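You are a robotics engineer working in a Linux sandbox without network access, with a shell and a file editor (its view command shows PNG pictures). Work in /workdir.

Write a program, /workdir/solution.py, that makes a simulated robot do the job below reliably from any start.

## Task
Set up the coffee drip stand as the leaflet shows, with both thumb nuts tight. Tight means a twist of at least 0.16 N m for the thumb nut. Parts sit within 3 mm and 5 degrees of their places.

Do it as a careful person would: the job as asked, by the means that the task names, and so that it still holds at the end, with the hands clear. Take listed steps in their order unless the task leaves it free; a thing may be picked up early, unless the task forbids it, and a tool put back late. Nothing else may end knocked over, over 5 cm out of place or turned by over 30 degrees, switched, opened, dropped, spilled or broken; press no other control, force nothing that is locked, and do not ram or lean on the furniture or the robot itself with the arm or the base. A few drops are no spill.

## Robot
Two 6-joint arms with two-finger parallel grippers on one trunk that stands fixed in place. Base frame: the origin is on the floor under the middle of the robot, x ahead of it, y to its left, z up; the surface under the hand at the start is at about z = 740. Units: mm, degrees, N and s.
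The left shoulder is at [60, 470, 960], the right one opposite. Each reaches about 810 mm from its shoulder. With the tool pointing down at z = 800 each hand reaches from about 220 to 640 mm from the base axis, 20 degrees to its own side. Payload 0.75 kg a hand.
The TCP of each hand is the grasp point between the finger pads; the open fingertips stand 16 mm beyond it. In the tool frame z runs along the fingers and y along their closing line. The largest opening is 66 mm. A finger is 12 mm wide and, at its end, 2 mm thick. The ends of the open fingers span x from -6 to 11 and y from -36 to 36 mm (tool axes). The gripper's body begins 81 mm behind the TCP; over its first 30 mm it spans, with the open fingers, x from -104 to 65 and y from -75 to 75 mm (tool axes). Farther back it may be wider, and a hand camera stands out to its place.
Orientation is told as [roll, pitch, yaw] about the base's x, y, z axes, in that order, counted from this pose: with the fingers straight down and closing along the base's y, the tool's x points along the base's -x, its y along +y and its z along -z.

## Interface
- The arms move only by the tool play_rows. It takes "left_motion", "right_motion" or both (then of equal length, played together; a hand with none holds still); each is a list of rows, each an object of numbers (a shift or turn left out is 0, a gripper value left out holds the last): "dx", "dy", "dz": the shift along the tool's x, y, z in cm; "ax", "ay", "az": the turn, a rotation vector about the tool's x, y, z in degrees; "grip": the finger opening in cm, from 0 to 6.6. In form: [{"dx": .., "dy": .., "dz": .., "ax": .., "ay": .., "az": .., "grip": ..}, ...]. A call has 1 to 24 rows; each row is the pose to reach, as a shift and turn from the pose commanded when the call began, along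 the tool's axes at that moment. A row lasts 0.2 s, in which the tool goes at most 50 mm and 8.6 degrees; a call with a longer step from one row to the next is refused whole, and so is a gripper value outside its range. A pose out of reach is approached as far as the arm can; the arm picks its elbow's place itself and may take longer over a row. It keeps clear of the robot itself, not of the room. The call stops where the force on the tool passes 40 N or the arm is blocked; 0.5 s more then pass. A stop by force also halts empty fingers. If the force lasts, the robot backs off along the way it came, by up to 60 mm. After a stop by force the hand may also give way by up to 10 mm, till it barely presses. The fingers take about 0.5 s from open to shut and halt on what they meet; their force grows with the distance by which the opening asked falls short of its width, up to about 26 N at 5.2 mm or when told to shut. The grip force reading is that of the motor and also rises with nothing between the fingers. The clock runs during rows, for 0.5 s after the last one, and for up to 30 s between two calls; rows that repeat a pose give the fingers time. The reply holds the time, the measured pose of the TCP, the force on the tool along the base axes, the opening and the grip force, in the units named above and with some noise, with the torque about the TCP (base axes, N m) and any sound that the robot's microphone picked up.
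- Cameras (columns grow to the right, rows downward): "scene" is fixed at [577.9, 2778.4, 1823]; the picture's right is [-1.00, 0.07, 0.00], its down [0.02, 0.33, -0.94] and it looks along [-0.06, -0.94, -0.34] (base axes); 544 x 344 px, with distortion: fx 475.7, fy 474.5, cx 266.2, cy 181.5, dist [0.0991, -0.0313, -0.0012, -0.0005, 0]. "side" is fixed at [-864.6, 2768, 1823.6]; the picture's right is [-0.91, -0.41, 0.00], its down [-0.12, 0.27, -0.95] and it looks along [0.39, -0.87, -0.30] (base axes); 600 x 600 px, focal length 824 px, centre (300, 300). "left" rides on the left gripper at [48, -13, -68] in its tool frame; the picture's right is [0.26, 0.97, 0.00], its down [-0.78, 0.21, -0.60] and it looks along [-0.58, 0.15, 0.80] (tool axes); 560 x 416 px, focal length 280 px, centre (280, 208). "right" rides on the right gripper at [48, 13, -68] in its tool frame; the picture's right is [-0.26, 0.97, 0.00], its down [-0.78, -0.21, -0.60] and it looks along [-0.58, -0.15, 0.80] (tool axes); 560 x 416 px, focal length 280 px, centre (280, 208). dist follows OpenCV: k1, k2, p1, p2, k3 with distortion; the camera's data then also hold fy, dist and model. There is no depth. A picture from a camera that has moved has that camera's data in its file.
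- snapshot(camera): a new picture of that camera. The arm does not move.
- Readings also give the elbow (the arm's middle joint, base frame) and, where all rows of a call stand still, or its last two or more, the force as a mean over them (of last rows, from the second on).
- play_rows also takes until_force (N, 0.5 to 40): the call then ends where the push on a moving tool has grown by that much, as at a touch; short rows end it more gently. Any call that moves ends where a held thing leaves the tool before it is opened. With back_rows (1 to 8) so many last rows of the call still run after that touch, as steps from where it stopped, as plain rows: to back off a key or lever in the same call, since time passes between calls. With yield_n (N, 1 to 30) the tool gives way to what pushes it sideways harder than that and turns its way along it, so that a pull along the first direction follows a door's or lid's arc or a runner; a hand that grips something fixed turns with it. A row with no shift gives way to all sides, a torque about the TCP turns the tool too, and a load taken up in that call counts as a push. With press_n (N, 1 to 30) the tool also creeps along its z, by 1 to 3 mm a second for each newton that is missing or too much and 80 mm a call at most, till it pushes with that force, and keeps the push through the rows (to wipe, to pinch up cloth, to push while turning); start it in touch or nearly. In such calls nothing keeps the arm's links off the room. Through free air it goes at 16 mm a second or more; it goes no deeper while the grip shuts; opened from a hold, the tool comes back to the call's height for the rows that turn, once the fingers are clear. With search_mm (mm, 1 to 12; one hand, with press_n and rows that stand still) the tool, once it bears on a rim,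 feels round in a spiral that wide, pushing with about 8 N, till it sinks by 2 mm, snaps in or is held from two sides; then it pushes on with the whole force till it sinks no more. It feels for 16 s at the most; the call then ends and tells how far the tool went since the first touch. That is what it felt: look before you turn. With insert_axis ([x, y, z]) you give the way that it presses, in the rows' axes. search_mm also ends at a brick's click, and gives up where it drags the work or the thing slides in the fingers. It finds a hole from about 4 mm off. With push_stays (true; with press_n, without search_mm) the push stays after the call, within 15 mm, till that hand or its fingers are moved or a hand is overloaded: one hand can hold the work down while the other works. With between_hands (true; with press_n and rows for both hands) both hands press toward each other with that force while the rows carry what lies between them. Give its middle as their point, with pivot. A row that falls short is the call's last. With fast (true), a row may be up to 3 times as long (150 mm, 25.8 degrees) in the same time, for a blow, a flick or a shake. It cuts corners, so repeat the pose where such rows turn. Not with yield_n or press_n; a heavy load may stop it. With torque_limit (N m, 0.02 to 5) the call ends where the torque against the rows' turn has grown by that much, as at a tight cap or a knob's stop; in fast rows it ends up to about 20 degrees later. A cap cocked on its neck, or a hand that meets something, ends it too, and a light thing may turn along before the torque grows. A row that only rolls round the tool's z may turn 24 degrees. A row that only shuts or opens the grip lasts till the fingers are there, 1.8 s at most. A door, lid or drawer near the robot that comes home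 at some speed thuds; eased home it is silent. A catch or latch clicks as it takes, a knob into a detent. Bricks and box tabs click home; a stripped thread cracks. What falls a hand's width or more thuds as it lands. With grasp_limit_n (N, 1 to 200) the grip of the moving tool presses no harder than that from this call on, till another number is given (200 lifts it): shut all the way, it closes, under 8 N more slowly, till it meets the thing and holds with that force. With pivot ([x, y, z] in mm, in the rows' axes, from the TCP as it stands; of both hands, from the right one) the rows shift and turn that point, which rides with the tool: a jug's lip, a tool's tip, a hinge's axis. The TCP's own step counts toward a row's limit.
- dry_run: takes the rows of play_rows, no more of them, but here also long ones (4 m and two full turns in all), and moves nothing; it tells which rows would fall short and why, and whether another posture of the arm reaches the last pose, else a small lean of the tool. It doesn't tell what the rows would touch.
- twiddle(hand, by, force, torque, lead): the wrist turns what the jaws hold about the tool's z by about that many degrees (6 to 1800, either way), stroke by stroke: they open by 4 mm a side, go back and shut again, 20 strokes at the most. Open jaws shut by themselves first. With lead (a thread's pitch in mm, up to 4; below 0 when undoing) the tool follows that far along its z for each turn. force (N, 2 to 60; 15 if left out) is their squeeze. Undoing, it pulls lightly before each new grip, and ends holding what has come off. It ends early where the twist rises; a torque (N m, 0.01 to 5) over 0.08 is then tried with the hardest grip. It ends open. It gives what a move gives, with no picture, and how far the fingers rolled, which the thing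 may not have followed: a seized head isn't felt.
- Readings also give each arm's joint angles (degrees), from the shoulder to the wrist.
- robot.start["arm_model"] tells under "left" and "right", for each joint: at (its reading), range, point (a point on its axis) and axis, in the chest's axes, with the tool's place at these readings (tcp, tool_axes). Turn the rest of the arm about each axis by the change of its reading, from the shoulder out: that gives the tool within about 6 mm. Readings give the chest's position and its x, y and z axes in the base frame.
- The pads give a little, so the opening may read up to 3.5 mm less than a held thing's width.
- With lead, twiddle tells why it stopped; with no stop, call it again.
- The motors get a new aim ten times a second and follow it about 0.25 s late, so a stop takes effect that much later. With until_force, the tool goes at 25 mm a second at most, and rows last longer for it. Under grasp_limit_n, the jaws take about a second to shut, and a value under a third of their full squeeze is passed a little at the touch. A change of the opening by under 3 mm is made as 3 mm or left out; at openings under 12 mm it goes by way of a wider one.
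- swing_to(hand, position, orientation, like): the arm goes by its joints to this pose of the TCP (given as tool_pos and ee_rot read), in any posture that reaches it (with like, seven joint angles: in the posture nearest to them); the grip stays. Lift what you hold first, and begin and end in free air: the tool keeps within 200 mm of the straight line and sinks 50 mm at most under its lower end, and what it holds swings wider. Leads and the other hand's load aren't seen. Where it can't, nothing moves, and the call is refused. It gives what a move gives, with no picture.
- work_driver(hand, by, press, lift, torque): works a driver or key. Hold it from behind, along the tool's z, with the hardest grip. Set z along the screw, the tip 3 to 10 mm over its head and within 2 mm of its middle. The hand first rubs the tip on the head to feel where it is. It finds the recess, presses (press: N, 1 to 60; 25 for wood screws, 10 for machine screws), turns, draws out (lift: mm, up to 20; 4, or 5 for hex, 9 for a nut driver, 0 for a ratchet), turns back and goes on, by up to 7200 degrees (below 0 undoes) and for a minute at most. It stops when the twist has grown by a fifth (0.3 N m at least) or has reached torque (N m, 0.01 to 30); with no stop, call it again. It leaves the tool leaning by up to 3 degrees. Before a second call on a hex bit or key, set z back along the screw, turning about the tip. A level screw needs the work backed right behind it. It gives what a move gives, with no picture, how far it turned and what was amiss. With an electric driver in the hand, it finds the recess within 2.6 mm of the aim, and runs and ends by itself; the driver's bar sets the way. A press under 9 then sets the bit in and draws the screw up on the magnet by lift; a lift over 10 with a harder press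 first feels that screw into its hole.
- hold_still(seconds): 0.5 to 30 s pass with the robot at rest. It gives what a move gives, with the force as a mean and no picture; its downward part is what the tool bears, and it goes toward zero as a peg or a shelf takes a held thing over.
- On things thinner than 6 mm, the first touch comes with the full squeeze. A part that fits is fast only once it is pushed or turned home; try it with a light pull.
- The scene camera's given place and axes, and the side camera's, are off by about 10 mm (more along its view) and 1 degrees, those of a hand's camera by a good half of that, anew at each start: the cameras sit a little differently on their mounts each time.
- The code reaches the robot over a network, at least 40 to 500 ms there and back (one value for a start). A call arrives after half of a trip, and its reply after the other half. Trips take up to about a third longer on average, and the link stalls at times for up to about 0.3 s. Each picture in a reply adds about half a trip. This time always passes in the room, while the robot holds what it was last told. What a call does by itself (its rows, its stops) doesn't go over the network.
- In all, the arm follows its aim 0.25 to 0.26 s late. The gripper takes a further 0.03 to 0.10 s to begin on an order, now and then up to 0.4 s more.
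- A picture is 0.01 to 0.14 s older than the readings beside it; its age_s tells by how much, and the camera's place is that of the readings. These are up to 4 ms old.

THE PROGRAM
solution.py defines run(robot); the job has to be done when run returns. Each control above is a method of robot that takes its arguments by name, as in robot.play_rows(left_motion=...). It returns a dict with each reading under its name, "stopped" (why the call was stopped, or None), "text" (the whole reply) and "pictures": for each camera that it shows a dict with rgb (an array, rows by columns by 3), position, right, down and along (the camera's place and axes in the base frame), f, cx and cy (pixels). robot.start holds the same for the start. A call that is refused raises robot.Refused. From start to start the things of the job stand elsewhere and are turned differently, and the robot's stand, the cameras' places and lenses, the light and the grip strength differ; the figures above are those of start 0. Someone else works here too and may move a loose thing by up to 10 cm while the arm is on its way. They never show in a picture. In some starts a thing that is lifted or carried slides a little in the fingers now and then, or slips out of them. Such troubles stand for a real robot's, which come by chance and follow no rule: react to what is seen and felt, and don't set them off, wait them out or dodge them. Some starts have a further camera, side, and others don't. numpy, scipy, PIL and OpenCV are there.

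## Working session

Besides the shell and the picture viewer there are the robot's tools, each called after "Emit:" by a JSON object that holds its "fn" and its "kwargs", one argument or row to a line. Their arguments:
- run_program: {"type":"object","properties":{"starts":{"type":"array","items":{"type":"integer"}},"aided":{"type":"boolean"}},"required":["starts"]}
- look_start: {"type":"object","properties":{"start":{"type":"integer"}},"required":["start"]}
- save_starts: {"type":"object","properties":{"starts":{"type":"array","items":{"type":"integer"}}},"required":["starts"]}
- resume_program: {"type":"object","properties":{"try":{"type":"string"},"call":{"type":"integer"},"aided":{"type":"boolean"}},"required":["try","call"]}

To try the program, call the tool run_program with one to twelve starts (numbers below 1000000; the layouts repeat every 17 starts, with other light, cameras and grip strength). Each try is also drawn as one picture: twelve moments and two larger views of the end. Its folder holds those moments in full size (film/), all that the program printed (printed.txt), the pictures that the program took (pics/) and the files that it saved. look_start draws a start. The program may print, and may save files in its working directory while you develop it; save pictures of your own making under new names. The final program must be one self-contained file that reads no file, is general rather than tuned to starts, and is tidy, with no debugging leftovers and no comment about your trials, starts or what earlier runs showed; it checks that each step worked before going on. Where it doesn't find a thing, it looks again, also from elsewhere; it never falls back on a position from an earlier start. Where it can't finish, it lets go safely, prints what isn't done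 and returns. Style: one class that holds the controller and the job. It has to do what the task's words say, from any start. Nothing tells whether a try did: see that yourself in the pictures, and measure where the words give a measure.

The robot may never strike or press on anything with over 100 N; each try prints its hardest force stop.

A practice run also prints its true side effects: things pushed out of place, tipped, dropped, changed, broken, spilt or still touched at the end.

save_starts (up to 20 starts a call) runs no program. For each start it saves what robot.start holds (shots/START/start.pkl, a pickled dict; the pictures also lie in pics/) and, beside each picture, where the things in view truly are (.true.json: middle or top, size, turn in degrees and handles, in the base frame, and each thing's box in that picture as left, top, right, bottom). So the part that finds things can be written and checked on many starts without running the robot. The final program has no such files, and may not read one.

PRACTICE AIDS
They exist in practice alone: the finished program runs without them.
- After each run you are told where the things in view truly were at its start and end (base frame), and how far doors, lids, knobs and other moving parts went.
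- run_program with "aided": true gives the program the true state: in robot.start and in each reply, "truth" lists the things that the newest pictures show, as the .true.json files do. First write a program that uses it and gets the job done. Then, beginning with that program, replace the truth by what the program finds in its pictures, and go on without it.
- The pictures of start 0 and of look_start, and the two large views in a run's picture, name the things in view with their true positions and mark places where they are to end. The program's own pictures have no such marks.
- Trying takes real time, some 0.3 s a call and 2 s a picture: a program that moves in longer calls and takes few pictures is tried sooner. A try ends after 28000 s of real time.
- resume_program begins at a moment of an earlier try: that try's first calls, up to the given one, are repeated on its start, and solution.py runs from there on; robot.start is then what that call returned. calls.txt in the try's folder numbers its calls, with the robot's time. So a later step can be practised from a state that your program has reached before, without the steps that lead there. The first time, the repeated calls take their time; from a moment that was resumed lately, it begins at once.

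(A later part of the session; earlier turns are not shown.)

```bash
cd /workdir && cat src/g_filter.py src/h_motion.py src/i_survey.py
```

```text
    # ------------------------------------------------------------ where things are

    def add_states(self, deviations):
        first = len(self.cov)
        self.cov = np.pad(self.cov, (0, len(deviations)))
        self.cov[first:, first:] = np.diag(deviations ** 2)
        return np.arange(first, len(self.cov))

    def add_thing(self, kind, T, deviations):
        thing = Record(kind=kind, shape=SHAPES[kind], pose=T, holder=None, states=self.add_states(deviations), placed=kind == 'base')
        self.things.append(thing)
        return thing

    def reset(self, thing, T, deviations):
        """Forgets what was known of a thing's pose."""
        thing.pose = inv(self.tool(thing.holder)) @ T if thing.holder else T
        self.cov[thing.states] = self.cov[:, thing.states] = 0
        self.loosen(thing, deviations)

    def loosen(self, thing, deviations):
        self.cov[thing.states, thing.states] += deviations ** 2

    def stir(self, shift):
        """The stand may have been pushed a little, with all that sits on it."""
        A = np.zeros((len(self.cov), 6))
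        for thing in self.things:
            if thing.placed:
                A[thing.states] = lever(thing.pose[:3, 3] - self.base.pose[:3, 3]) * spread([shift, shift, 0], [0, 0, shift / 3])
        self.cov += A @ A.T

    def forget(self, thing):
        """Takes a thing off the map, to be sought again."""
        self.hand_over(thing, None)
        self.things, self.last_seen = [known for known in self.things if known is not thing], thing.pose[:3, 3]

    def tool(self, arm, q=None):
        """The true pose of the tool at some joint readings."""
        q = arm.q if q is None else q
        offsets, sag, flange, slack = arm.errors.reshape(4, 6)
        T = forward(arm.side, q + offsets + sag * sagging(arm.side, q)) @ nudge(np.eye(4), flange)
        return pose(T[..., :3, 3] + slack[:3], Rotation.from_rotvec(slack[3:]).as_matrix() @ T[..., :3, :3])

    def joints_for(self, arm, T):
        """The joint readings at which the tool truly has these poses."""
        offsets, sag, flange, slack = arm.errors.reshape(4, 6)
        T = pose(T[..., :3, 3] - slack[:3], Rotation.from_rotvec(-slack[3:]).as_matrix() @ T[..., :3, :3])
        q = backward(arm.side, T @ inv(nudge(np.eye(4), flange))) - offsets
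        return q - sag * sagging(arm.side, q)

    def where(self, thing):
        return self.tool(thing.holder) @ thing.pose if thing.holder else thing.pose

    def bodies(self):
        return [(thing.shape, self.where(thing)) for thing in self.things]

    def tool_sensitivity(self, arm, q, point):
        """How a point that rides on the tool moves with the filter's states."""
        T, J, A = self.tool(arm, q), jacobian(arm.side, q + arm.errors[:6]), np.zeros((6, len(self.cov)))
        A[:, arm.states] = lever(point - T[:3, 3]) @ np.c_[J, J * sagging(arm.side, q), axes_of(T), np.eye(6)]
        return A

    def sensitivity(self, thing):
        """How a thing moves with the filter's states."""
        arm = thing.holder
        A = self.tool_sensitivity(arm, arm.q, self.where(thing)[:3, 3]) if arm else np.zeros((6, len(self.cov)))
        A[:, thing.states] = axes_of(self.tool(arm)) if arm else np.eye(6)
        return A

    def refresh_slack(self, arm, q):
        """The error that the arm's model leaves out is another one in another posture."""
        kept, states = .98 * np.exp(-norm(q - arm.seen_at) / (25 * DEG)), arm.states[18:]
        arm.errors[18:] *= kept
        arm.seen_at = q
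        self.cov[states] *= kept
        self.cov[:, states] *= kept
        self.cov[states, states] += (1 - kept ** 2) * ARM_ERRORS[18:] ** 2

    def hand_over(self, thing, holder):
        """From now on the thing rides on this arm's tool, or with None stands by itself."""
        T, A, change = self.where(thing), self.sensitivity(thing), np.eye(len(self.cov))
        if holder:
            self.refresh_slack(holder, holder.q)
            A = axes_of(self.tool(holder)).T @ (A - self.tool_sensitivity(holder, holder.q, T[:3, 3]))
            T = inv(self.tool(holder)) @ T
            holder.load = thing
        if thing.holder:
            thing.holder.load = None
        change[thing.states] = A
        self.cov = change @ self.cov @ change.T
        thing.pose, thing.holder = T, holder

    def gain(self, cov, A, information):
        """Kalman gain for a measurement of the twist A @ states, and the covariance after it."""
        gain = cov @ A.T @ np.linalg.inv(np.eye(6) + information @ A @ cov @ A.T)
        cov = cov - gain @ information @ A @ cov
        return gain, (cov + cov.T) / 2

    def correct(self, A, information, evidence):
        gain, self.cov = self.gain(self.cov, A, information)
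        step = gain @ evidence
        for arm in self.arms:
            arm.errors += step[arm.states]
        for thing in self.things:
            thing.pose = nudge(thing.pose, step[thing.states])

    def pin(self, thing, T, deviations, support=None):
        """Takes in that a thing has about this pose, on a support or in the room."""
        A, information = self.sensitivity(thing), np.diag(deviations ** -2.)
        if support:
            A = A - lever(T[:3, 3] - support.pose[:3, 3]) @ self.sensitivity(support)
        self.correct(A, information, information @ delta(T, self.where(thing)))

    def snap(self, arm):
        self.note(self.robot.hold_still(seconds=.5))
        view = develop(self.robot.snapshot(camera=arm.name)['pictures'][arm.name]['rgb'])
        view.arm, view.q, view.width, view.lens = arm, arm.q, arm.width, arm.lens
        other = self.other(arm)
        view.other_arm = arm_balls(other.side, self.tool(other), other.width)
        return view

    def camera(self, view):
        return self.tool(view.arm, view.q) @ view.arm.mount

    def absorb(self, view, only=None, suspect=None):
        """Corrects the map and the arm by a picture. Gives the quality of the fit of each thing that should show in it."""
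        arm, fits = view.arm, {}
        view.free = finger_free(view.lens, arm.mount, view.width)
        cover_balls(view, self.camera(view), *view.other_arm[:2])
        self.refresh_slack(arm, view.q)
        view.small = halved(view)
        for thing in sorted(self.things if only is None else only, key=lambda thing: (thing is suspect, -self.prominence(view, thing))):
            fit, A = self.match(view, thing)
            if thing is suspect and fit.count > 12 and fit.quality < .8 and self.follow(view, thing, fit.quality):
                fit, A = self.match(view, thing)
            if fit.count > 12:
                fits[id(thing)] = fit.quality
                if fit.quality > GOOD_FIT:
                    damping = np.linalg.inv(np.eye(6) + fit.information @ MODEL_ERROR)
                    self.correct(A, damping @ fit.information, damping @ fit.evidence)
        view.camera = self.camera(view)
        return fits

    def match(self, view, thing, T=None, cov=None):
        """Fits a thing in a view, from the map or from a guess. Gives the fit and how it depends on the filter's states."""
        k, bodies, camera = [known is thing for known in self.things].index(True), self.bodies(), self.camera(view)
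        A = self.sensitivity(thing) - self.tool_sensitivity(view.arm, view.q, bodies[k][1][:3, 3])
        near = norm(carry(bodies[k][1], thing.shape.middle) - camera[:3, 3]) < 125
        if T is not None:
            bodies[k] = thing.shape, T
        return align([(view.small if near else view, camera)], bodies, k, A @ self.cov @ A.T + MODEL_ERROR if cov is None else cov), A

    def follow(self, view, thing, quality):
        """Tries whether a thing has slid or tipped, and if the view says so, takes it there."""
        T, fits = self.where(thing), []
        pivot = self.tool(thing.holder)[:3, 3] if thing.holder else carry(T, thing.shape.middle)
        for shift, angle in ((2, 3), (6, 9)):
            about = lever(T[:3, 3] - pivot) * spread(shift, angle * min(1, 60 / thing.shape.radius))
            rough = self.match(view, thing, T, about @ about.T)[0]
            fits.append(self.match(view, thing, rough.pose, about @ about.T / 9)[0])
        best = max(fits, key=lambda fit: fit.quality * (fit.count > 12))
        if best.quality < max(quality + .15, GOOD_FIT + .1):
            return False
        self.reset(thing, best.pose, spread(1.5, 2))
        return True

    def prominence(self, view, thing):
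        """How much of a thing should show in a view."""
        pixels, depth = project(view.lens, self.camera(view), carry(self.where(thing), thing.shape.points[::8]))
        return ((depth > 15) & uncovered(view, pixels)).mean() * thing.shape.radius / max(depth.mean(), 60)

    # ------------------------------------------------------------ moving

    def send(self, arm, poses, grip=None, **options):
        """Plays commanded poses, a row each, in one call. Tells whether they all ran."""
        rows = [dict(zip(('dx', 'dy', 'dz', 'ax', 'ay', 'az'), map(float, delta(inv(arm.aim) @ T, np.eye(4)) / spread(10, 1)))) for T in poses]
        if grip is not None:
            rows[0]['grip'] = float(np.clip(grip, 0, OPEN)) / 10
        self.note(self.robot.play_rows(**{arm.name + '_motion': rows}, **options))
        ran = not self.reply['stopped'] and 'out of reach' not in self.reply['text']
        arm.aim = poses[-1] if ran else forward(arm.side, arm.q)
        return ran

    def play(self, arm, aims, grip=None, **options):
        """Plays commanded poses in steps that a row can take. After a stop the arm is made to stay where it is."""
        poses = [arm.aim]
        for T in aims:
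            twist, start = delta(T, poses[-1]), poses[-1]
            count = int(max(norm(twist[:3]) / 48, norm(twist[3:]) / (8.4 * DEG))) + 1
            poses += [nudge(start, twist * (k + 1) / count) for k in range(count)]
        for first in range(1, len(poses), 24):
            if not self.send(arm, poses[first:first + 24], grip, **options):
                arm.stop = self.reply['stopped'] or 'out of reach'
                arm.doubt[:, 0, 0] += (.1 * DEG + PLAY / 2) ** 2
                self.send(arm, [self.command_for(arm, arm.q)])
                if 'torque_limit' not in options or 'torque' not in arm.stop:
                    raise RuntimeError('the %s arm was stopped: %s' % (arm.name, arm.stop))
                return False
        return True

    def command_for(self, arm, q):
        return forward(arm.side, q - DROOP * sagging(arm.side, q))

    def drive(self, arm, path, grip=None, free=True, **options):
        """Follows joint readings, a row each. Each joint is led by the play that its friction gives it."""
        steps = np.diff(np.vstack([arm.q, path]), axis=0)
        heading = np.sign(steps) * (np.abs(steps).sum(0) > .5 * SCATTER)
        led = path + heading * arm.play
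        done = self.play(arm, self.command_for(arm, np.vstack([led, led[-1], path[-1]])), grip, **options)
        if done and free:
            self.learn_play(arm, path[-1], heading[-1], np.abs(steps).sum())
        return done

    def learn_play(self, arm, goal, heading, way):
        """Splits each joint's miss into an error of the commanded pose and an error of the play."""
        arm.doubt += np.diag([.03 * DEG + .0015 * way, .015 * DEG + .0007 * way]) ** 2 * (.5 + PLAY / DEG)[:, None, None] ** 2
        H = np.c_[np.abs(heading), -heading][:, None]
        link = arm.doubt @ H.transpose(0, 2, 1)
        gain = link / (H @ link + SCATTER[:, None, None] ** 2)
        arm.doubt -= gain @ H @ arm.doubt
        offset, more = gain[..., 0].T * np.clip(arm.q - goal, -2 * DEG, 2 * DEG)
        arm.aim, arm.play = self.command_for(arm, goal + offset), np.clip(arm.play + more, 0, 1.8 * DEG)

    def move(self, arm, goal, pace, free=True):
        """Takes the tool straight to a true pose, at about pace mm a row."""
        start = self.tool(arm)
        twist = delta(goal, start)
        shares = eased(max(norm(twist[:3]) / pace, norm(twist[3:]) / (5 * DEG)))
        self.drive(arm, self.joints_for(arm, nudge(start, shares * twist)), free=free)

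    def settle(self, arm, goal, within, free=True):
        """Takes the tool to a true pose and then takes out what it misses."""
        for _ in range(4):
            if norm(delta(goal, self.tool(arm)) * [1, 1, .5 * free, 80, 80, 80]) < within:
                break
            self.move(arm, goal, 8, free=free)

    def set_grip(self, arm, width):
        self.play(arm, [arm.aim], width)

    def travel(self, arm, goal, grip=None):
        """Takes the tool to a true pose round all that is in the way."""
        stops = self.find_way(arm, goal, max(arm.width, grip or 0))
        self.drive(arm, joint_path(arm.side, [arm.q, *stops]), grip)

    def park(self, arm):
        goal = hand_pose([300, 400 * arm.side, 1060])
        if norm(delta(goal, self.tool(arm))) > 40:
            self.travel(arm, goal, None if arm.load else OPEN)

    # ------------------------------------------------------------ finding things

    def best_looks(self, views, shape, T, count):
        """The views that show a pose best, with their cameras."""
        def merit(view):
            spots = carry(T, shape.points[::8])
            pixels, depth = project(view.lens, view.camera, spots)
            return ((depth > 15) & uncovered(view, pixels)).mean() ** 3 / norm(spots[0] - view.camera[:3, 3]) ** 2
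        return [(view, view.camera) for view in sorted(views, key=merit, reverse=True)[:count]]

    def fit_at(self, kind, views, others, point, yaw):
        """The best fit of a kind of part near a point, trying it upright first and then leaning or lying."""
        shape, key, best = SHAPES[kind], np.mean(LOOKS[kind][1]), None
        looks = self.best_looks(views, shape, resting(kind, point, turn(Z, yaw)), 1 if shape.radius > 90 else 3)

        def attempt(T, shift, angle):
            about_key = lever(-key * T[:3, Z])
            fit = align(looks, others + [(shape, T)], len(others), about_key @ np.diag(spread(shift, angle) ** 2) @ about_key.T)
            return fit if fit.count > 15 else Record(quality=0, pose=T)

        tilts = TILTS.get(kind, ())
        leans = [[(0, 0)]] + [[(tilt, heading) for heading in range(0, 360, 45 if tilt < 180 else 360)] for tilt in tilts]
        for group in leans:
            for tilt, heading in group:
                R = turn(Z, heading * DEG) @ turn(Y, tilt * DEG) @ turn(Z, yaw)
                fit = attempt(resting(kind, point, R), [4, 4, 3], [8, 8, .01] if tilts else [2, 2, 25 if kind == 'post' else 3])
                fit = attempt(fit.pose, 1.5, [4, 4, .01] if tilts else 1) if fit.quality > .15 else fit
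                best = fit if best is None or fit.quality > best.quality + .02 else best
            if best.quality > CLEAR_FIT:
                break
        return best

    def find(self, kind, views, region, count=1):
        """Poses of parts of a kind that the views show and the map lacks, best first."""
        others, fits = self.bodies(), []
        for score, point, yaw in colour_seeds(kind, views, others, region, count + 3, self.board[:2, 3] if self.base else None):
            if score > .1 and sum(fit.quality > CLEAR_FIT for fit in fits) < count:
                fit = self.fit_at(kind, views, others + [(SHAPES[kind], fit.pose) for fit in fits], point, yaw)
                if fit.quality > GOOD_FIT and all(norm(fit.pose[:3, 3] - known.pose[:3, 3]) > 12 for known in fits):
                    fits.append(fit)
        return sorted(fits, key=lambda fit: -fit.quality)[:count]

    def view_of(self, arm, point, heading, distance=340):
        """Takes a picture of a point from above."""
        leans = np.arange(-5, 60, 5)
        T = viewing_pose(arm.mount, np.array(point, float), distance, heading * DEG, leans * DEG)
        self.travel(arm, T[(strain(self.joints_for(arm, T)) + (leans / 20) ** 2).argmin()], OPEN)
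        return self.snap(arm)

    def look(self, arm, suspect=None):
        """Takes a picture and corrects the map by it. Gives how well the suspect fits, or None if it is out of view."""
        return self.absorb(self.snap(arm), suspect=suspect).get(id(suspect))

    def first_views(self, arm):
        """Looks at the middle of the counter until the camera's place on the hand and the stand's base are known."""
        views = []
        for x, y, heading in ((510, -20, -25), (400, 50, -5), (560, 120, 0), (480, -90, -40), (620, 0, -30)):
            views.append(self.view_of(arm, [x, y * arm.side, BOARD_Z], heading * arm.side))
            if len(views) > 1:
                arm.mount, quality = fit_mount(views, arm.mount)
                for view in views:
                    self.absorb(view, [])
                    for fit in [] if self.things else self.find('base', [view], np.array([[300, -380], [800, 330]])):
                        if fit.quality > .55:
                            self.base = self.add_thing('base', pose([*fit.pose[:2, 3], BOARD_Z]), spread([12, 12, .3], [.02, .02, 1.5]))
                if self.things and quality > .65:
                    break
        if not self.things:
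            raise RuntimeError("the stand's base is not in sight")
        for view in views:
            self.absorb(view)
        self.board = self.base.pose
        return views

    def survey(self):
        """Maps the base and all loose parts."""
        views = []
        for arm in self.arms:
            self.park(arm)
        for arm in self.arms:
            views += self.first_views(arm)
            for x, y, heading in SIGHTS:
                views.append(self.view_of(arm, carry(self.base.pose, np.array([x, y * arm.side, 0])), heading * arm.side))
                self.absorb(views[-1])
            self.park(arm)
        self.board = self.base.pose
        for kind, count in COUNTS.items():
            self.adopt(kind, self.find(kind, views, self.board[:2, 3] + WORKTOP, count), views)

    def parts(self, kind):
        return [thing for thing in self.things if thing.kind == kind]

    def seek(self, kind):
        """Looks for the parts of a kind that the map lacks: where one was last, then all over the counter."""
        places = [carry(self.board, np.array([x, y * side, 0])) for side in (1, -1) for x, y, _ in SIGHTS]
        if self.last_seen is not None:
            near = np.r_[self.last_seen[:2], BOARD_Z]
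            places = [near + [x, 0, 0] for x in (0, -60)] + sorted(places, key=lambda place: norm(place - near))
        views, self.last_seen = [], None
        for place in places:
            missing = COUNTS[kind] - len(self.parts(kind))
            if missing:
                arm = self.arms[int(place[Y] < 0)]
                self.park(self.other(arm))
                x, y, _ = place - shoulder(arm.side)
                views.append(self.view_of(arm, place, np.arctan2(y, x) / DEG + self.dice.uniform(-30, 30), 300))
                self.absorb(views[-1])
                if len(views) > 1:
                    self.adopt(kind, self.find(kind, views, self.board[:2, 3] + WORKTOP, missing), views)

    def adopt(self, kind, fits, views):
        """Adds parts to the map."""
        things = [self.add_thing(kind, fit.pose, spread(4, [4, 4, 3 if len(GRIPS[kind].spins) < 5 else .01])) for fit in fits]
        for view in views:
            self.absorb(view, things)
        for thing in things:
            self.lay_flat(thing)
            if kind in HOLDERS and tilt_of(thing.pose) < 5 * DEG and len(self.parts(HOLDERS[kind])) < COUNTS[kind]:
                self.add_thing(HOLDERS[kind], levelled(thing.pose), spread([2, 2, .5], [.1, .1, 3 if kind == 'post' else .01]))
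        return things

    def lay_flat(self, thing):
        """Takes in that a part which stands upright well inside the board's edges lies flat on it."""
        level = levelled(thing.pose)
        x, y, z = carry(inv(self.board), level[:3, 3])
        rest = 8 * (thing.kind == 'bridge')
        if tilt_of(thing.pose) < 9 * DEG and abs(z - rest) < 7 and (np.abs([x, y] - BOARD.mean(0)) < BOARD[1] - BOARD.mean(0) - 4).all():
            self.pin(thing, shifted(level, (rest - z) * UP), spread([1e3, 1e3, .3], [.4, .4, 1e3]), self.base)
```

```bash
cd /workdir && cat src/j_planning.py src/k_seats.py
```

```text
    # ------------------------------------------------------------ planning

    def other(self, arm):
        return self.arms[arm is self.arms[0]]

    def obstacles(self, but=None):
        """The furniture and all things that stand by themselves."""
        return [(FIXTURES, self.board)] + [(thing.shape, thing.pose) for thing in self.things if not thing.holder and thing is not but]

    def pose_cost(self, arm, T, width, bodies, load=None, extra=0., mind_other=False):
        """The cost of tool poses by how near the arm comes to anything; infinite where it would touch."""
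        centres, radii, wanted = arm_balls(arm.side, T, width, load)
        reach = radii + wanted + extra
        gap = gaps(bodies, centres, reach)
        if mind_other:
            other = self.other(arm)
            balls = arm_balls(other.side, self.tool(other), other.width, other.load)
            near = np.flatnonzero(norm(centres[:, ::6, None] - balls[0][::4]).min((1, 2)) < 250)
            gap[near] = np.minimum(gap[near], ball_gaps(centres[near], balls))
        inside = (radii + 10 - gaps([(LEAFLET, self.board @ LEAFLET_PLACE)], centres, radii + 10)).max(-1)
        return crowding(((gap - radii) / (wanted + extra)).min(-1)) + (inside / 20) ** 2

    def holding_costs(self, arm, thing, T, width, room, own=()):
        """The cost of each tool pose for taking or leaving a part, with the fingers opening by room on each side."""
        cost = np.max([strain(self.joints_for(arm, at)) for at in (T, shifted(T, rise_of(thing.kind) * UP), backed(T, 50))], 0)
        width, worst, bodies = np.broadcast_to(width, cost.shape), np.zeros(cost.shape), self.obstacles(thing)
        for way, opening, more in [(way, opened(width, room), own) for way in (0, 12, 25, 50)] + [(0, width + 2, ())]:
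            fit = np.isfinite(cost + worst)
            if fit.any():
                worst[fit] = np.maximum(worst[fit], self.pose_cost(arm, backed(T[fit], way), opening[fit], [*bodies, *more]))
        return cost + worst

    def grip_costs(self, thing, W, room):
        """The cost for each arm of each grip, in each turn of the part's symmetry, with the part at W."""
        grips = GRIPS[thing.kind]
        return np.array([self.holding_costs(arm, thing, W @ grips.spins @ grips.pose[:, None], grips.width[:, None], room, [(thing.shape, W)])
                         for arm in self.arms])

    def way_costs(self, arm, ways, width):
        """The cost of ways through the air, each given by its stops as joint readings."""
        lengths = norm(np.diff(forward(arm.side, ways)[..., :3, 3], axis=1)) + 150 * norm(np.diff(ways, axis=1))
        counts = np.int32(lengths.max(0) / 28) + 1
        q = np.concatenate([np.linspace(ways[:, k], ways[:, k + 1], count + 1, axis=1)[:, 1:] for k, count in enumerate(counts)], 1)
        cost = self.pose_cost(arm, self.tool(arm, q.reshape(-1, 6)), width, self.obstacles(), arm.load, 25, True).reshape(len(ways), -1)
        cost = np.where(np.isfinite(cost), cost, 200) ** 2
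        return lengths.sum(1) / 150 + (cost * np.repeat(lengths / counts, counts, 1)).sum(1) / 30, np.sqrt(cost.max(1))

    def find_way(self, arm, goal, width):
        """The best of many ways to a tool pose that rise and draw in at both ends."""
        ends = np.array([self.tool(arm), goal])
        inward = unit((shoulder(arm.side) - ends[:, :3, 3]) * [1, 1, 0])
        for count, scale in ((24, 1), (80, 1.7)):
            draws = self.dice.random((count, 2, 2, 1)) * np.linspace(0, scale, count)[:, None, None, None] ** .5
            stops = self.joints_for(arm, shifted(ends, 180 * draws[:, :, 0] * UP + 130 * draws[:, :, 1] * inward))
            stops = stops[np.isfinite(strain(stops).sum(1)) | (np.arange(count) == 0)]
            ways = np.concatenate([np.tile(arm.q, (len(stops), 1, 1)), stops, np.tile(self.joints_for(arm, goal), (len(stops), 1, 1))], 1)
            cost, worst = self.way_costs(arm, ways, width)
            if worst[cost.argmin()] < 4:
                break
        if worst[cost.argmin()] > 100:
            raise RuntimeError('there is no free way for the %s arm' % arm.name)
        return ways[cost.argmin(), 1:]

    def standoff(self, arm, T, width):
        """The tool drawn back from a grip until it is clear of things."""
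        ways = np.arange(50, 140, 15.)
        poses = backed(T, ways)
        cost = strain(self.joints_for(arm, poses)) + self.pose_cost(arm, poses, width, self.obstacles(), extra=15) + ways / 60
        return poses[cost.argmin()]
    # ------------------------------------------------------------ seats, and choosing grips for them

    def seats_for(self, kind):
        support, places, height, depth, room, drop = STEPS[kind]
        groups = [self.parts(support)] if kind == 'bridge' else [[thing] for thing in self.parts(support)]
        return [Record(supports=group, place=np.array([0, along, height]), yaw=0, depth=depth, room=room, drop=drop, final=True, part=None)
                for group in groups for along in places]

    def free_spots(self, thing, count):
        """Seats on the board where a part can be put down, those that both arms reach best first."""
        x, y, yaw = self.dice.uniform([*BOARD[0], -np.pi], [*BOARD[1], np.pi], (2500, 3)).T
        W = pose(np.c_[x, y, 0 * x], turn(Z, yaw))
        rim = carry(W, thing.shape.points[::1 + len(thing.shape.points) // 80])
        inside = (np.abs(rim[..., :2] - BOARD.mean(0)) < BOARD[1] - BOARD.mean(0) - 4).all((1, 2))
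        W, rim, yaw = self.board @ W[inside], carry(self.board, rim[inside]), yaw[inside]
        rim[..., Z] = np.maximum(rim[..., Z], BOARD_Z + 8)
        gap = gaps(self.obstacles(thing), rim, 8).min(1)
        reach = np.max([norm(W[:, :3, 3] - shoulder(side)) for side in (1, -1)], 0) + self.dice.uniform(0, 80, len(W))
        return [Record(supports=[self.base], place=carry(inv(self.base.pose), W[k, :3, 3]), yaw=yaw[k], depth=0, room=10, drop=0, final=False)
                for k in reach.argsort() if gap[k] > 7][:count]

    def seat_pose(self, seat):
        """Where a part is to sit, by what is known of its supports."""
        entry = [carry(support.pose, seat.place + seat.depth * UP) for support in seat.supports]
        R = levelled(seat.supports[0].pose)[:3, :3] @ turn(Z, seat.yaw)
        if len(entry) == 2:
            x, y, _ = entry[1] - entry[0]
            R = turn(Z, np.arctan2(-x, y))
        return pose(np.mean(entry, 0) - seat.depth * UP, R)

    def off_seat(self, thing, seat):
        return self.where(thing)[:3, 3] - self.seat_pose(seat)[:3, 3]

    def drops(self, seat):
        """The heights over a seat at which its part may be let go, with their costs."""
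        return [(drop, drop / 4) for drop in np.arange(0, seat.drop + 1, 5)]

    def put_costs(self, thing, seat):
        return np.min([self.grip_costs(thing, shifted(self.seat_pose(seat), drop * UP), 3.5).min(2) + cost
                       for drop, cost in self.drops(seat)], 0)[..., None]

    def take_costs(self, thing, W):
        return self.grip_costs(thing, W, 7) + GRIPS[thing.kind].cost[:, None]

    def best_grip(self, thing, costs, seat):
        grips, (a, g, s) = GRIPS[thing.kind], np.unravel_index(costs.argmin(), costs.shape)
        return Record(cost=costs.min(), thing=thing, arm=self.arms[a], grip=grips.spins[s] @ grips.pose[g], width=grips.width[g], seat=seat)

    def plan(self, kind, seats):
        """The next move for a kind of part: into the hardest of its seats, or to a spot from which it can get there."""
        things = [thing for thing in self.parts(kind) if not thing.placed]
        if not things:
            raise RuntimeError('no %s was found' % kind)
        takes, puts = [self.take_costs(thing, thing.pose) for thing in things], [self.put_costs(things[0], seat) for seat in seats]
        costs = np.minimum([[(take + put).min() for put in puts] for take in takes], 20) + [1e-3 * min(put.min(), 20) for put in puts]
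        i, j = max(zip(*linear_sum_assignment(costs)), key=lambda pair: costs[pair])
        thing, plan = things[i], self.best_grip(things[i], takes[i] + puts[j], seats[j])
        for k, spot in enumerate(self.free_spots(thing, 150) if plan.cost > 6 else []):
            there = self.take_costs(thing, self.seat_pose(spot))
            staged = self.best_grip(thing, takes[i] + there.min(2)[..., None] + (there + puts[j]).min() + 4, spot)
            plan = min(plan, staged, key=lambda choice: choice.cost)
            if k > 20 and plan.cost < 6 + k / 5:
                break
        if not np.isfinite(plan.cost):
            raise RuntimeError('no grip takes the %s to its place' % kind)
        return plan

    # ------------------------------------------------------------ one hand watching the other

    def doubt(self, thing, seat, cov):
        """How far a part may be off its seat, at both its ends, for all that is known."""
        W, own, total = self.seat_pose(seat), self.sensitivity(thing), 0
        for end, support in zip((-1, 1), (seat.supports[0], seat.supports[-1])):
            offset = end * W[:3, Y] * thing.shape.high[Y] * (thing.shape.high[Y] > 50)
            A = lever(offset) @ own - lever(W[:3, 3] + seat.depth * UP + offset - support.pose[:3, 3]) @ self.sensitivity(support)
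            total += np.diag(A @ cov @ A.T) @ [1, 1, .15, 200, 200, 0] / 4
        return np.sqrt(total)

    def foreseen_doubt(self, arm, q, thing, seat):
        """The doubt that would be left after a picture from these joint readings."""
        other, camera, bodies, cov = self.other(arm), self.tool(arm, q) @ arm.mount, self.bodies(), self.cov.copy()
        view = Record(lens=arm.lens, free=finger_free(arm.lens, arm.mount, OPEN))
        cover_balls(view, camera, *arm_balls(other.side, self.tool(other), other.width)[:2])
        cov[arm.states[18:], arm.states[18:]] += ARM_ERRORS[18:] ** 2
        for k, shown in enumerate(self.things):
            wanted = shown.kind in ('base', 'bridge') or any(shown is part for part in (thing, *seat.supports))
            edges = visible_edges(view, camera, bodies, k) if wanted else Record(points=[])
            if len(edges.points) and edges.weights.sum() > 15:
                information = weigh(edge_slopes(arm.lens, camera, bodies[k][1], edges), .5 * edges.weights, 0)[0]
                A = self.sensitivity(shown) - self.tool_sensitivity(arm, q, bodies[k][1][:3, 3])
                cov = self.gain(cov, A, np.linalg.solve(np.eye(6) + information @ MODEL_ERROR, information))[1]
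        return self.doubt(thing, seat, cov)

    def vantage(self, arm, thing, seat, seated):
        """A pose from which a free hand best sees a part and its seat, and the doubt that it would leave."""
        other, W = self.other(arm), self.seat_pose(seat)
        heading, lean, distance, along = self.dice.uniform([-150 * DEG, -20 * DEG, 130, -1], [150 * DEG, 65 * DEG, 300, 1], (1500, 4)).T
        T = viewing_pose(arm.mount, W[:3, 3] + (seat.depth + 10) * UP + np.outer(along, W[:3, Y]) * thing.shape.high[Y], distance, heading, lean)
        cost = strain(self.joints_for(arm, T))
        T, cost = T[cost < 2], cost[cost < 2]
        cost += self.pose_cost(arm, T, OPEN, self.obstacles(), extra=20)
        centres, radii, _ = arm_balls(arm.side, T, OPEN)
        for at in (self.tool(other), seated, backed(seated, 70)):
            cost += crowding((ball_gaps(centres, arm_balls(other.side, at, other.width, other.load)) - radii).min(1) / 45)
        T, cost = T[cost < 2][:40], cost[cost < 2][:40]
        doubts = np.array([self.foreseen_doubt(arm, q, thing, seat) for q in self.joints_for(arm, T)])
        return min(zip(T, doubts, doubts * (1 + .08 * cost)), key=lambda choice: choice[2], default=(None, np.inf))[:2]

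    def watch(self, arm, thing, seat, seated, enough):
        """Looks at a part and its seat with a free hand until little doubt is left or no more can be learnt."""
        for _ in range(2):
            doubt = self.doubt(thing, seat, self.cov)
            T, left = self.vantage(arm, thing, seat, seated) if doubt > enough else (None, np.inf)
            if left > .8 * doubt:
                break
            self.travel(arm, T, OPEN)
            self.look(arm, thing)
```

```bash
cd /workdir && cat src/l_handling.py src/z_run.py
```

```text
    # ------------------------------------------------------------ taking and putting

    def reach_for(self, arm, thing, grip, width, room):
        """Brings the open fingers round a part, looking at it on the way."""
        self.park(self.other(arm))
        self.travel(arm, self.standoff(arm, thing.pose @ grip, opened(width, room)), opened(width, room))
        for way in (22, 0):
            if not thing.placed:
                self.loosen(thing, spread(.5, 1))
            quality = self.look(arm, thing)
            if quality is not None and quality < GOOD_FIT - .08 * min(self.setbacks, 2) - .1 * (way == 0) and not thing.placed:
                self.forget(thing)
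                raise RuntimeError('the %s is not where it was' % thing.kind)
            T = thing.pose @ grip
            if not np.isfinite(self.holding_costs(arm, thing, T[None], width, room)[0]):
                raise RuntimeError('the grip on the %s is blocked' % thing.kind)
            self.settle(arm, backed(T, way), 3 if way else 1)

    def holds(self, arm, width):
        return max(width - 6, 1) < arm.width < width + 4

    def take(self, plan):
        arm, thing = plan.arm, plan.thing
        self.reach_for(arm, thing, plan.grip, plan.width, 7)
        self.set_grip(arm, 0)
        if not self.holds(arm, plan.width):
            self.loosen(thing, spread(3, 4))
            raise RuntimeError('the fingers missed the %s' % thing.kind)
        self.hand_over(thing, arm)
        self.loosen(thing, spread([.7, 2, .7], 2))
        thing.width = arm.width
        self.move(arm, shifted(self.tool(arm), rise_of(thing.kind) * UP), 8)

    def check_load(self, arm):
        """Makes sure that the load is still in the fingers, and sees how it sits there."""
        if not self.holds(arm, arm.load.width):
            raise RuntimeError('the %s slipped' % arm.load.kind)
        self.look(arm, arm.load)

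    def way_in(self, arm, seat):
        """The cost of seating the load as it is held, the turn of its symmetry for that, and the height for letting go."""
        thing, spins = arm.load, GRIPS[arm.load.kind].spins
        choices = [(cost + more, turned_by, drop) for drop, more in self.drops(seat) for cost, turned_by in
                   zip(self.holding_costs(arm, thing, shifted(self.seat_pose(seat), drop * UP) @ spins @ inv(thing.pose), arm.width, 3.5), spins)]
        return min(choices, key=lambda choice: choice[0])

    def put(self, arm, seat):
        """Seats the load, lets go and checks the result."""
        thing, helper = arm.load, self.other(arm)
        self.check_load(arm)

        def goal(height):
            return shifted(self.seat_pose(seat) @ turned_by, height * UP) @ inv(thing.pose)

        for attempt in range(3):
            cost, turned_by, drop = self.way_in(arm, seat)
            if not np.isfinite(cost):
                raise RuntimeError('the %s cannot be seated as it is held' % thing.kind)
            if norm(delta(goal(seat.depth + 15), self.tool(arm)) / spread(40, 15)) > 1:
                self.park(helper)
                self.travel(arm, goal(seat.depth + 28))
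            self.settle(arm, goal(seat.depth + 15), 4)
            self.check_load(arm)
            self.watch(helper, thing, seat, goal(drop), max(.35, seat.room / 4))
            if np.isfinite(self.holding_costs(arm, thing, goal(drop)[None], arm.width, 3.5)[0]):
                self.settle(arm, goal(seat.depth + 5), max(.8, seat.room / 2))
                if self.work_in(arm, seat, goal, drop):
                    break
            self.move(arm, shifted(self.tool(arm), (seat.depth + 15 - self.off_seat(thing, seat)[Z]) * UP), 8, free=False)
            self.loosen(thing, spread(1.5, 2))
            self.stir(1.5)
        else:
            raise RuntimeError('the %s does not go in' % thing.kind)
        if 1.1 < seat.room < 5:
            self.settle(arm, shifted(goal(drop), self.evening_out(seat)), .9, free=False)
        self.release(arm, seat, drop)
        if seat.final:
            self.confirm(arm, thing, seat)

    def evening_out(self, seat):
        """A shift within a seat that halves how far the seat is off its place over the base."""
        x, y, _ = carry(inv(self.base.pose), self.seat_pose(seat)[:3, 3])
        return self.base.pose[:3, :2] @ np.clip(np.array([-x, CUP_Y * round(y / CUP_Y) - y]) / 2, -seat.room / 2, seat.room / 2)

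    def rub(self, arm, goal, radius):
        """Presses toward a tool pose, going round it in a level circle on the way."""
        if radius:
            angles = np.linspace(0, 3 * np.pi, 19)
            circle = radius * np.minimum(1, np.minimum(angles, angles[::-1]) / 1.5)[:, None] * turn(Z, angles)[:, :, X]
            self.drive(arm, self.joints_for(arm, shifted(goal, np.r_[circle + UP, [0 * UP]])), free=False)
            self.stir(.15 * radius)
        else:
            self.move(arm, goal, 4, free=False)

    def work_in(self, arm, seat, goal, floor):
        """Lowers the load into its seat. Where it is held up, it is rubbed round in growing circles."""
        radius, aside, height = 0, np.zeros(3), self.off_seat(arm.load, seat)[Z]
        while radius < 5:
            before = min(height, seat.depth)
            self.rub(arm, shifted(goal(max(before - 8, floor - 2.5)), aside), radius)
            off = self.off_seat(arm.load, seat)
            height = off[Z]
            if height < floor + max(1.3, seat.depth / 12) + 3 * (floor > 0 or not seat.final):
                return True
            if height < seat.depth - 3:
                aside = (off - np.clip(off, -seat.room, seat.room)) * [1, 1, 0]
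            radius = 0 if height < before - 2.5 else radius + 1.5
        return False

    def release(self, arm, seat, drop):
        """Lets go of the load, which should come to rest upright in its seat, and draws back."""
        thing, width = arm.load, opened(arm.width, 4)
        self.set_grip(arm, width)
        self.hand_over(thing, None)
        self.loosen(thing, spread([.5 + drop / 10, .5 + drop / 10, 3 + drop], [2, 2, .5]))
        rest = shifted(levelled(thing.pose), -self.off_seat(thing, seat)[Z] * UP)
        self.pin(thing, rest, spread([1e3, 1e3, .6], [.6, .6, 1e3]), seat.supports[0])
        self.move(arm, self.standoff(arm, self.tool(arm), width), 12)

    def confirm(self, arm, thing, seat):
        """Checks by sight that a part sits in its seat."""
        quality = self.look(arm, thing) or 0
        if quality < CLEAR_FIT:
            quality = max(quality, self.look(self.other(arm), thing) or 0)
        if quality < GOOD_FIT:
            self.loosen(thing, spread(1, 1))
            self.park(arm)
            self.watch(arm, thing, seat, self.tool(self.other(arm)), 0)
            quality = max(quality, self.look(arm, thing) or 0)
        if quality < .25:
            self.forget(thing)
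            raise RuntimeError('the %s is not in its seat' % thing.kind)
        off = self.off_seat(thing, seat)
        if norm(off[:2]) > 2.6 or abs(off[Z]) > 2.4 or tilt_of(thing.pose) > 4 * DEG:
            raise RuntimeError('the %s sits askew' % thing.kind)
        thing.placed, seat.part = True, thing
        self.pin(thing, shifted(levelled(thing.pose), -off), spread([seat.room, seat.room, .6], [.6, .6, 1e3]), seat.supports[0])

    # ------------------------------------------------------------ screwing

    def strokes_for(self, nut, seat):
        """The arm that turns a nut best, and its grips on the nut from the start of a stroke to its end."""
        grips, lengths = GRIPS['nut'], np.arange(1, 11)
        costs = self.grip_costs(nut, self.seat_pose(seat), 6) + grips.cost[:, None]
        worst = np.maximum.accumulate([np.roll(costs, k, -1) for k in (0, *lengths)])[1:] + (40 / lengths)[:, None, None, None]
        if not np.isfinite(worst.min()):
            raise RuntimeError('no hand can turn the nut')
        k, a, g, s = np.unravel_index(worst.argmin(), worst.shape)
        return self.arms[a], spin((s - np.arange(2 * lengths[k] + 1) / 2) * 2 * np.pi / len(grips.spins)) @ grips.pose[g]

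    def stroke(self, arm, seat, grips):
        """Turns the nut once and goes back with open fingers. Gives the angle and whether the twist stopped it."""
        nut, width = seat.part, GRIPS['nut'].width[0]
        axis = pose(nut.pose[:3, 3], self.seat_pose(seat)[:3, :3])
        self.settle(arm, axis @ grips[0], 1.6)
        self.set_grip(arm, 0)
        if not self.holds(arm, width):
            raise RuntimeError('the fingers missed the nut')
        start = self.tool(arm)
        ran = self.drive(arm, self.joints_for(arm, shifted(axis, -1.5 * UP) @ grips[1:]), free=False, torque_limit=TWIST)
        angle = -delta(self.tool(arm), start)[5]
        self.set_grip(arm, opened(width, 6))
        nut.pose = shifted(nut.pose, -UP * min(PITCH * angle / (2 * np.pi), max(self.off_seat(nut, seat)[Z], 0)))
        self.loosen(nut, spread([.1, .1, .2], 0))
        passed = np.argmin(norm((axis @ grips)[:, :3, Y] - self.tool(arm)[:3, Y]))
        self.drive(arm, self.joints_for(arm, axis @ grips[passed::-1]))
        return angle, not ran

    def tighten(self, seat):
        """Runs a nut down its stud until two strokes in turn are stopped by the twist."""
        nut, turned, stops = seat.part, 0, 0
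        arm, grips = self.strokes_for(nut, seat)
        grips_on_nut = inv(pose(R=nut.pose[:3, :3])) @ pose(R=self.seat_pose(seat)[:3, :3]) @ grips[0]
        self.reach_for(arm, nut, grips_on_nut, GRIPS['nut'].width[0], 6)
        while stops < 2:
            angle, stopped = self.stroke(arm, seat, grips)
            turned, stops = turned + angle, (stops + 1) * stopped
            if turned > 2 * np.pi * (RUN + 3) / PITCH:
                raise RuntimeError('the nut does not tighten')
        self.move(arm, self.standoff(arm, self.tool(arm), arm.width), 12)
        self.stir(1.5)
        self.confirm(arm, nut, seat)
        seat.tight = True

    # ------------------------------------------------------------ the job

    def recover(self):
        """After a setback: gets the hands clear, and puts down or gives up for lost what they held."""
        for arm in self.arms:
            if arm.load and not self.holds(arm, arm.load.width):
                self.forget(arm.load)
            if arm.load:
                self.set_down(arm)
            else:
                self.set_grip(arm, opened(arm.width, 5))
                if self.pose_cost(arm, self.tool(arm)[None], arm.width, self.obstacles(), extra=10)[0] > 1:
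                    self.move(arm, self.standoff(arm, self.tool(arm), arm.width), 12)

    def set_down(self, arm):
        spots = self.free_spots(arm.load, 60)
        self.put(arm, min(spots, key=lambda spot: self.way_in(arm, spot)[0]))

    def persist(self, step, done, tries):
        """Repeats a step until its aim is reached, getting clear after each setback."""
        self.setbacks, trouble = 0, None
        for _ in range(tries):
            if done():
                return
            try:
                if trouble:
                    self.recover()
                trouble = None
                step()
            except (RuntimeError, self.robot.Refused) as error:
                self.setbacks, trouble = self.setbacks + 1, error
                self.report(error)
        if not done():
            raise RuntimeError(trouble)

    def report(self, trouble):
        print('setback:', trouble)

    def fit_next(self, kind, seats):
        self.seek(kind)
        plan = self.plan(kind, [seat for seat in seats if not seat.part])
        self.take(plan)
        self.put(plan.arm, plan.seat)

    def fit_all(self, kind):
        seats = self.seats_for(kind)
        self.persist(lambda: self.fit_next(kind, seats), lambda: all(seat.part for seat in seats), 5 + 3 * len(seats))
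        return seats
    def do_step(self, kind):
        seats = self.fit_all(kind)
        for seat in seats if kind == 'nut' else []:
            seat.place, seat.tight = seat.place - RUN * UP, False
            self.persist(lambda: self.tighten(seat), lambda: seat.tight, 5)

    def let_go(self):
        """Leaves both hands empty and clear of the work, as far as that can be done."""
        for step in (self.recover, self.recover, *(lambda arm=arm: self.park(arm) for arm in self.arms)):
            try:
                step()
            except (RuntimeError, self.robot.Refused) as error:
                self.report(error)

    def assemble(self):
        left = list(STEPS)
        try:
            self.persist(self.survey, lambda: len(self.things) > 1, 3)
            while left:
                self.do_step(left[0])
                left.pop(0)
        except RuntimeError as error:
            print('Not done: %s. The reason: %s.' % (', '.join(left), error))
        self.let_go()


def run(robot):
    DripStand(robot).assemble()
```

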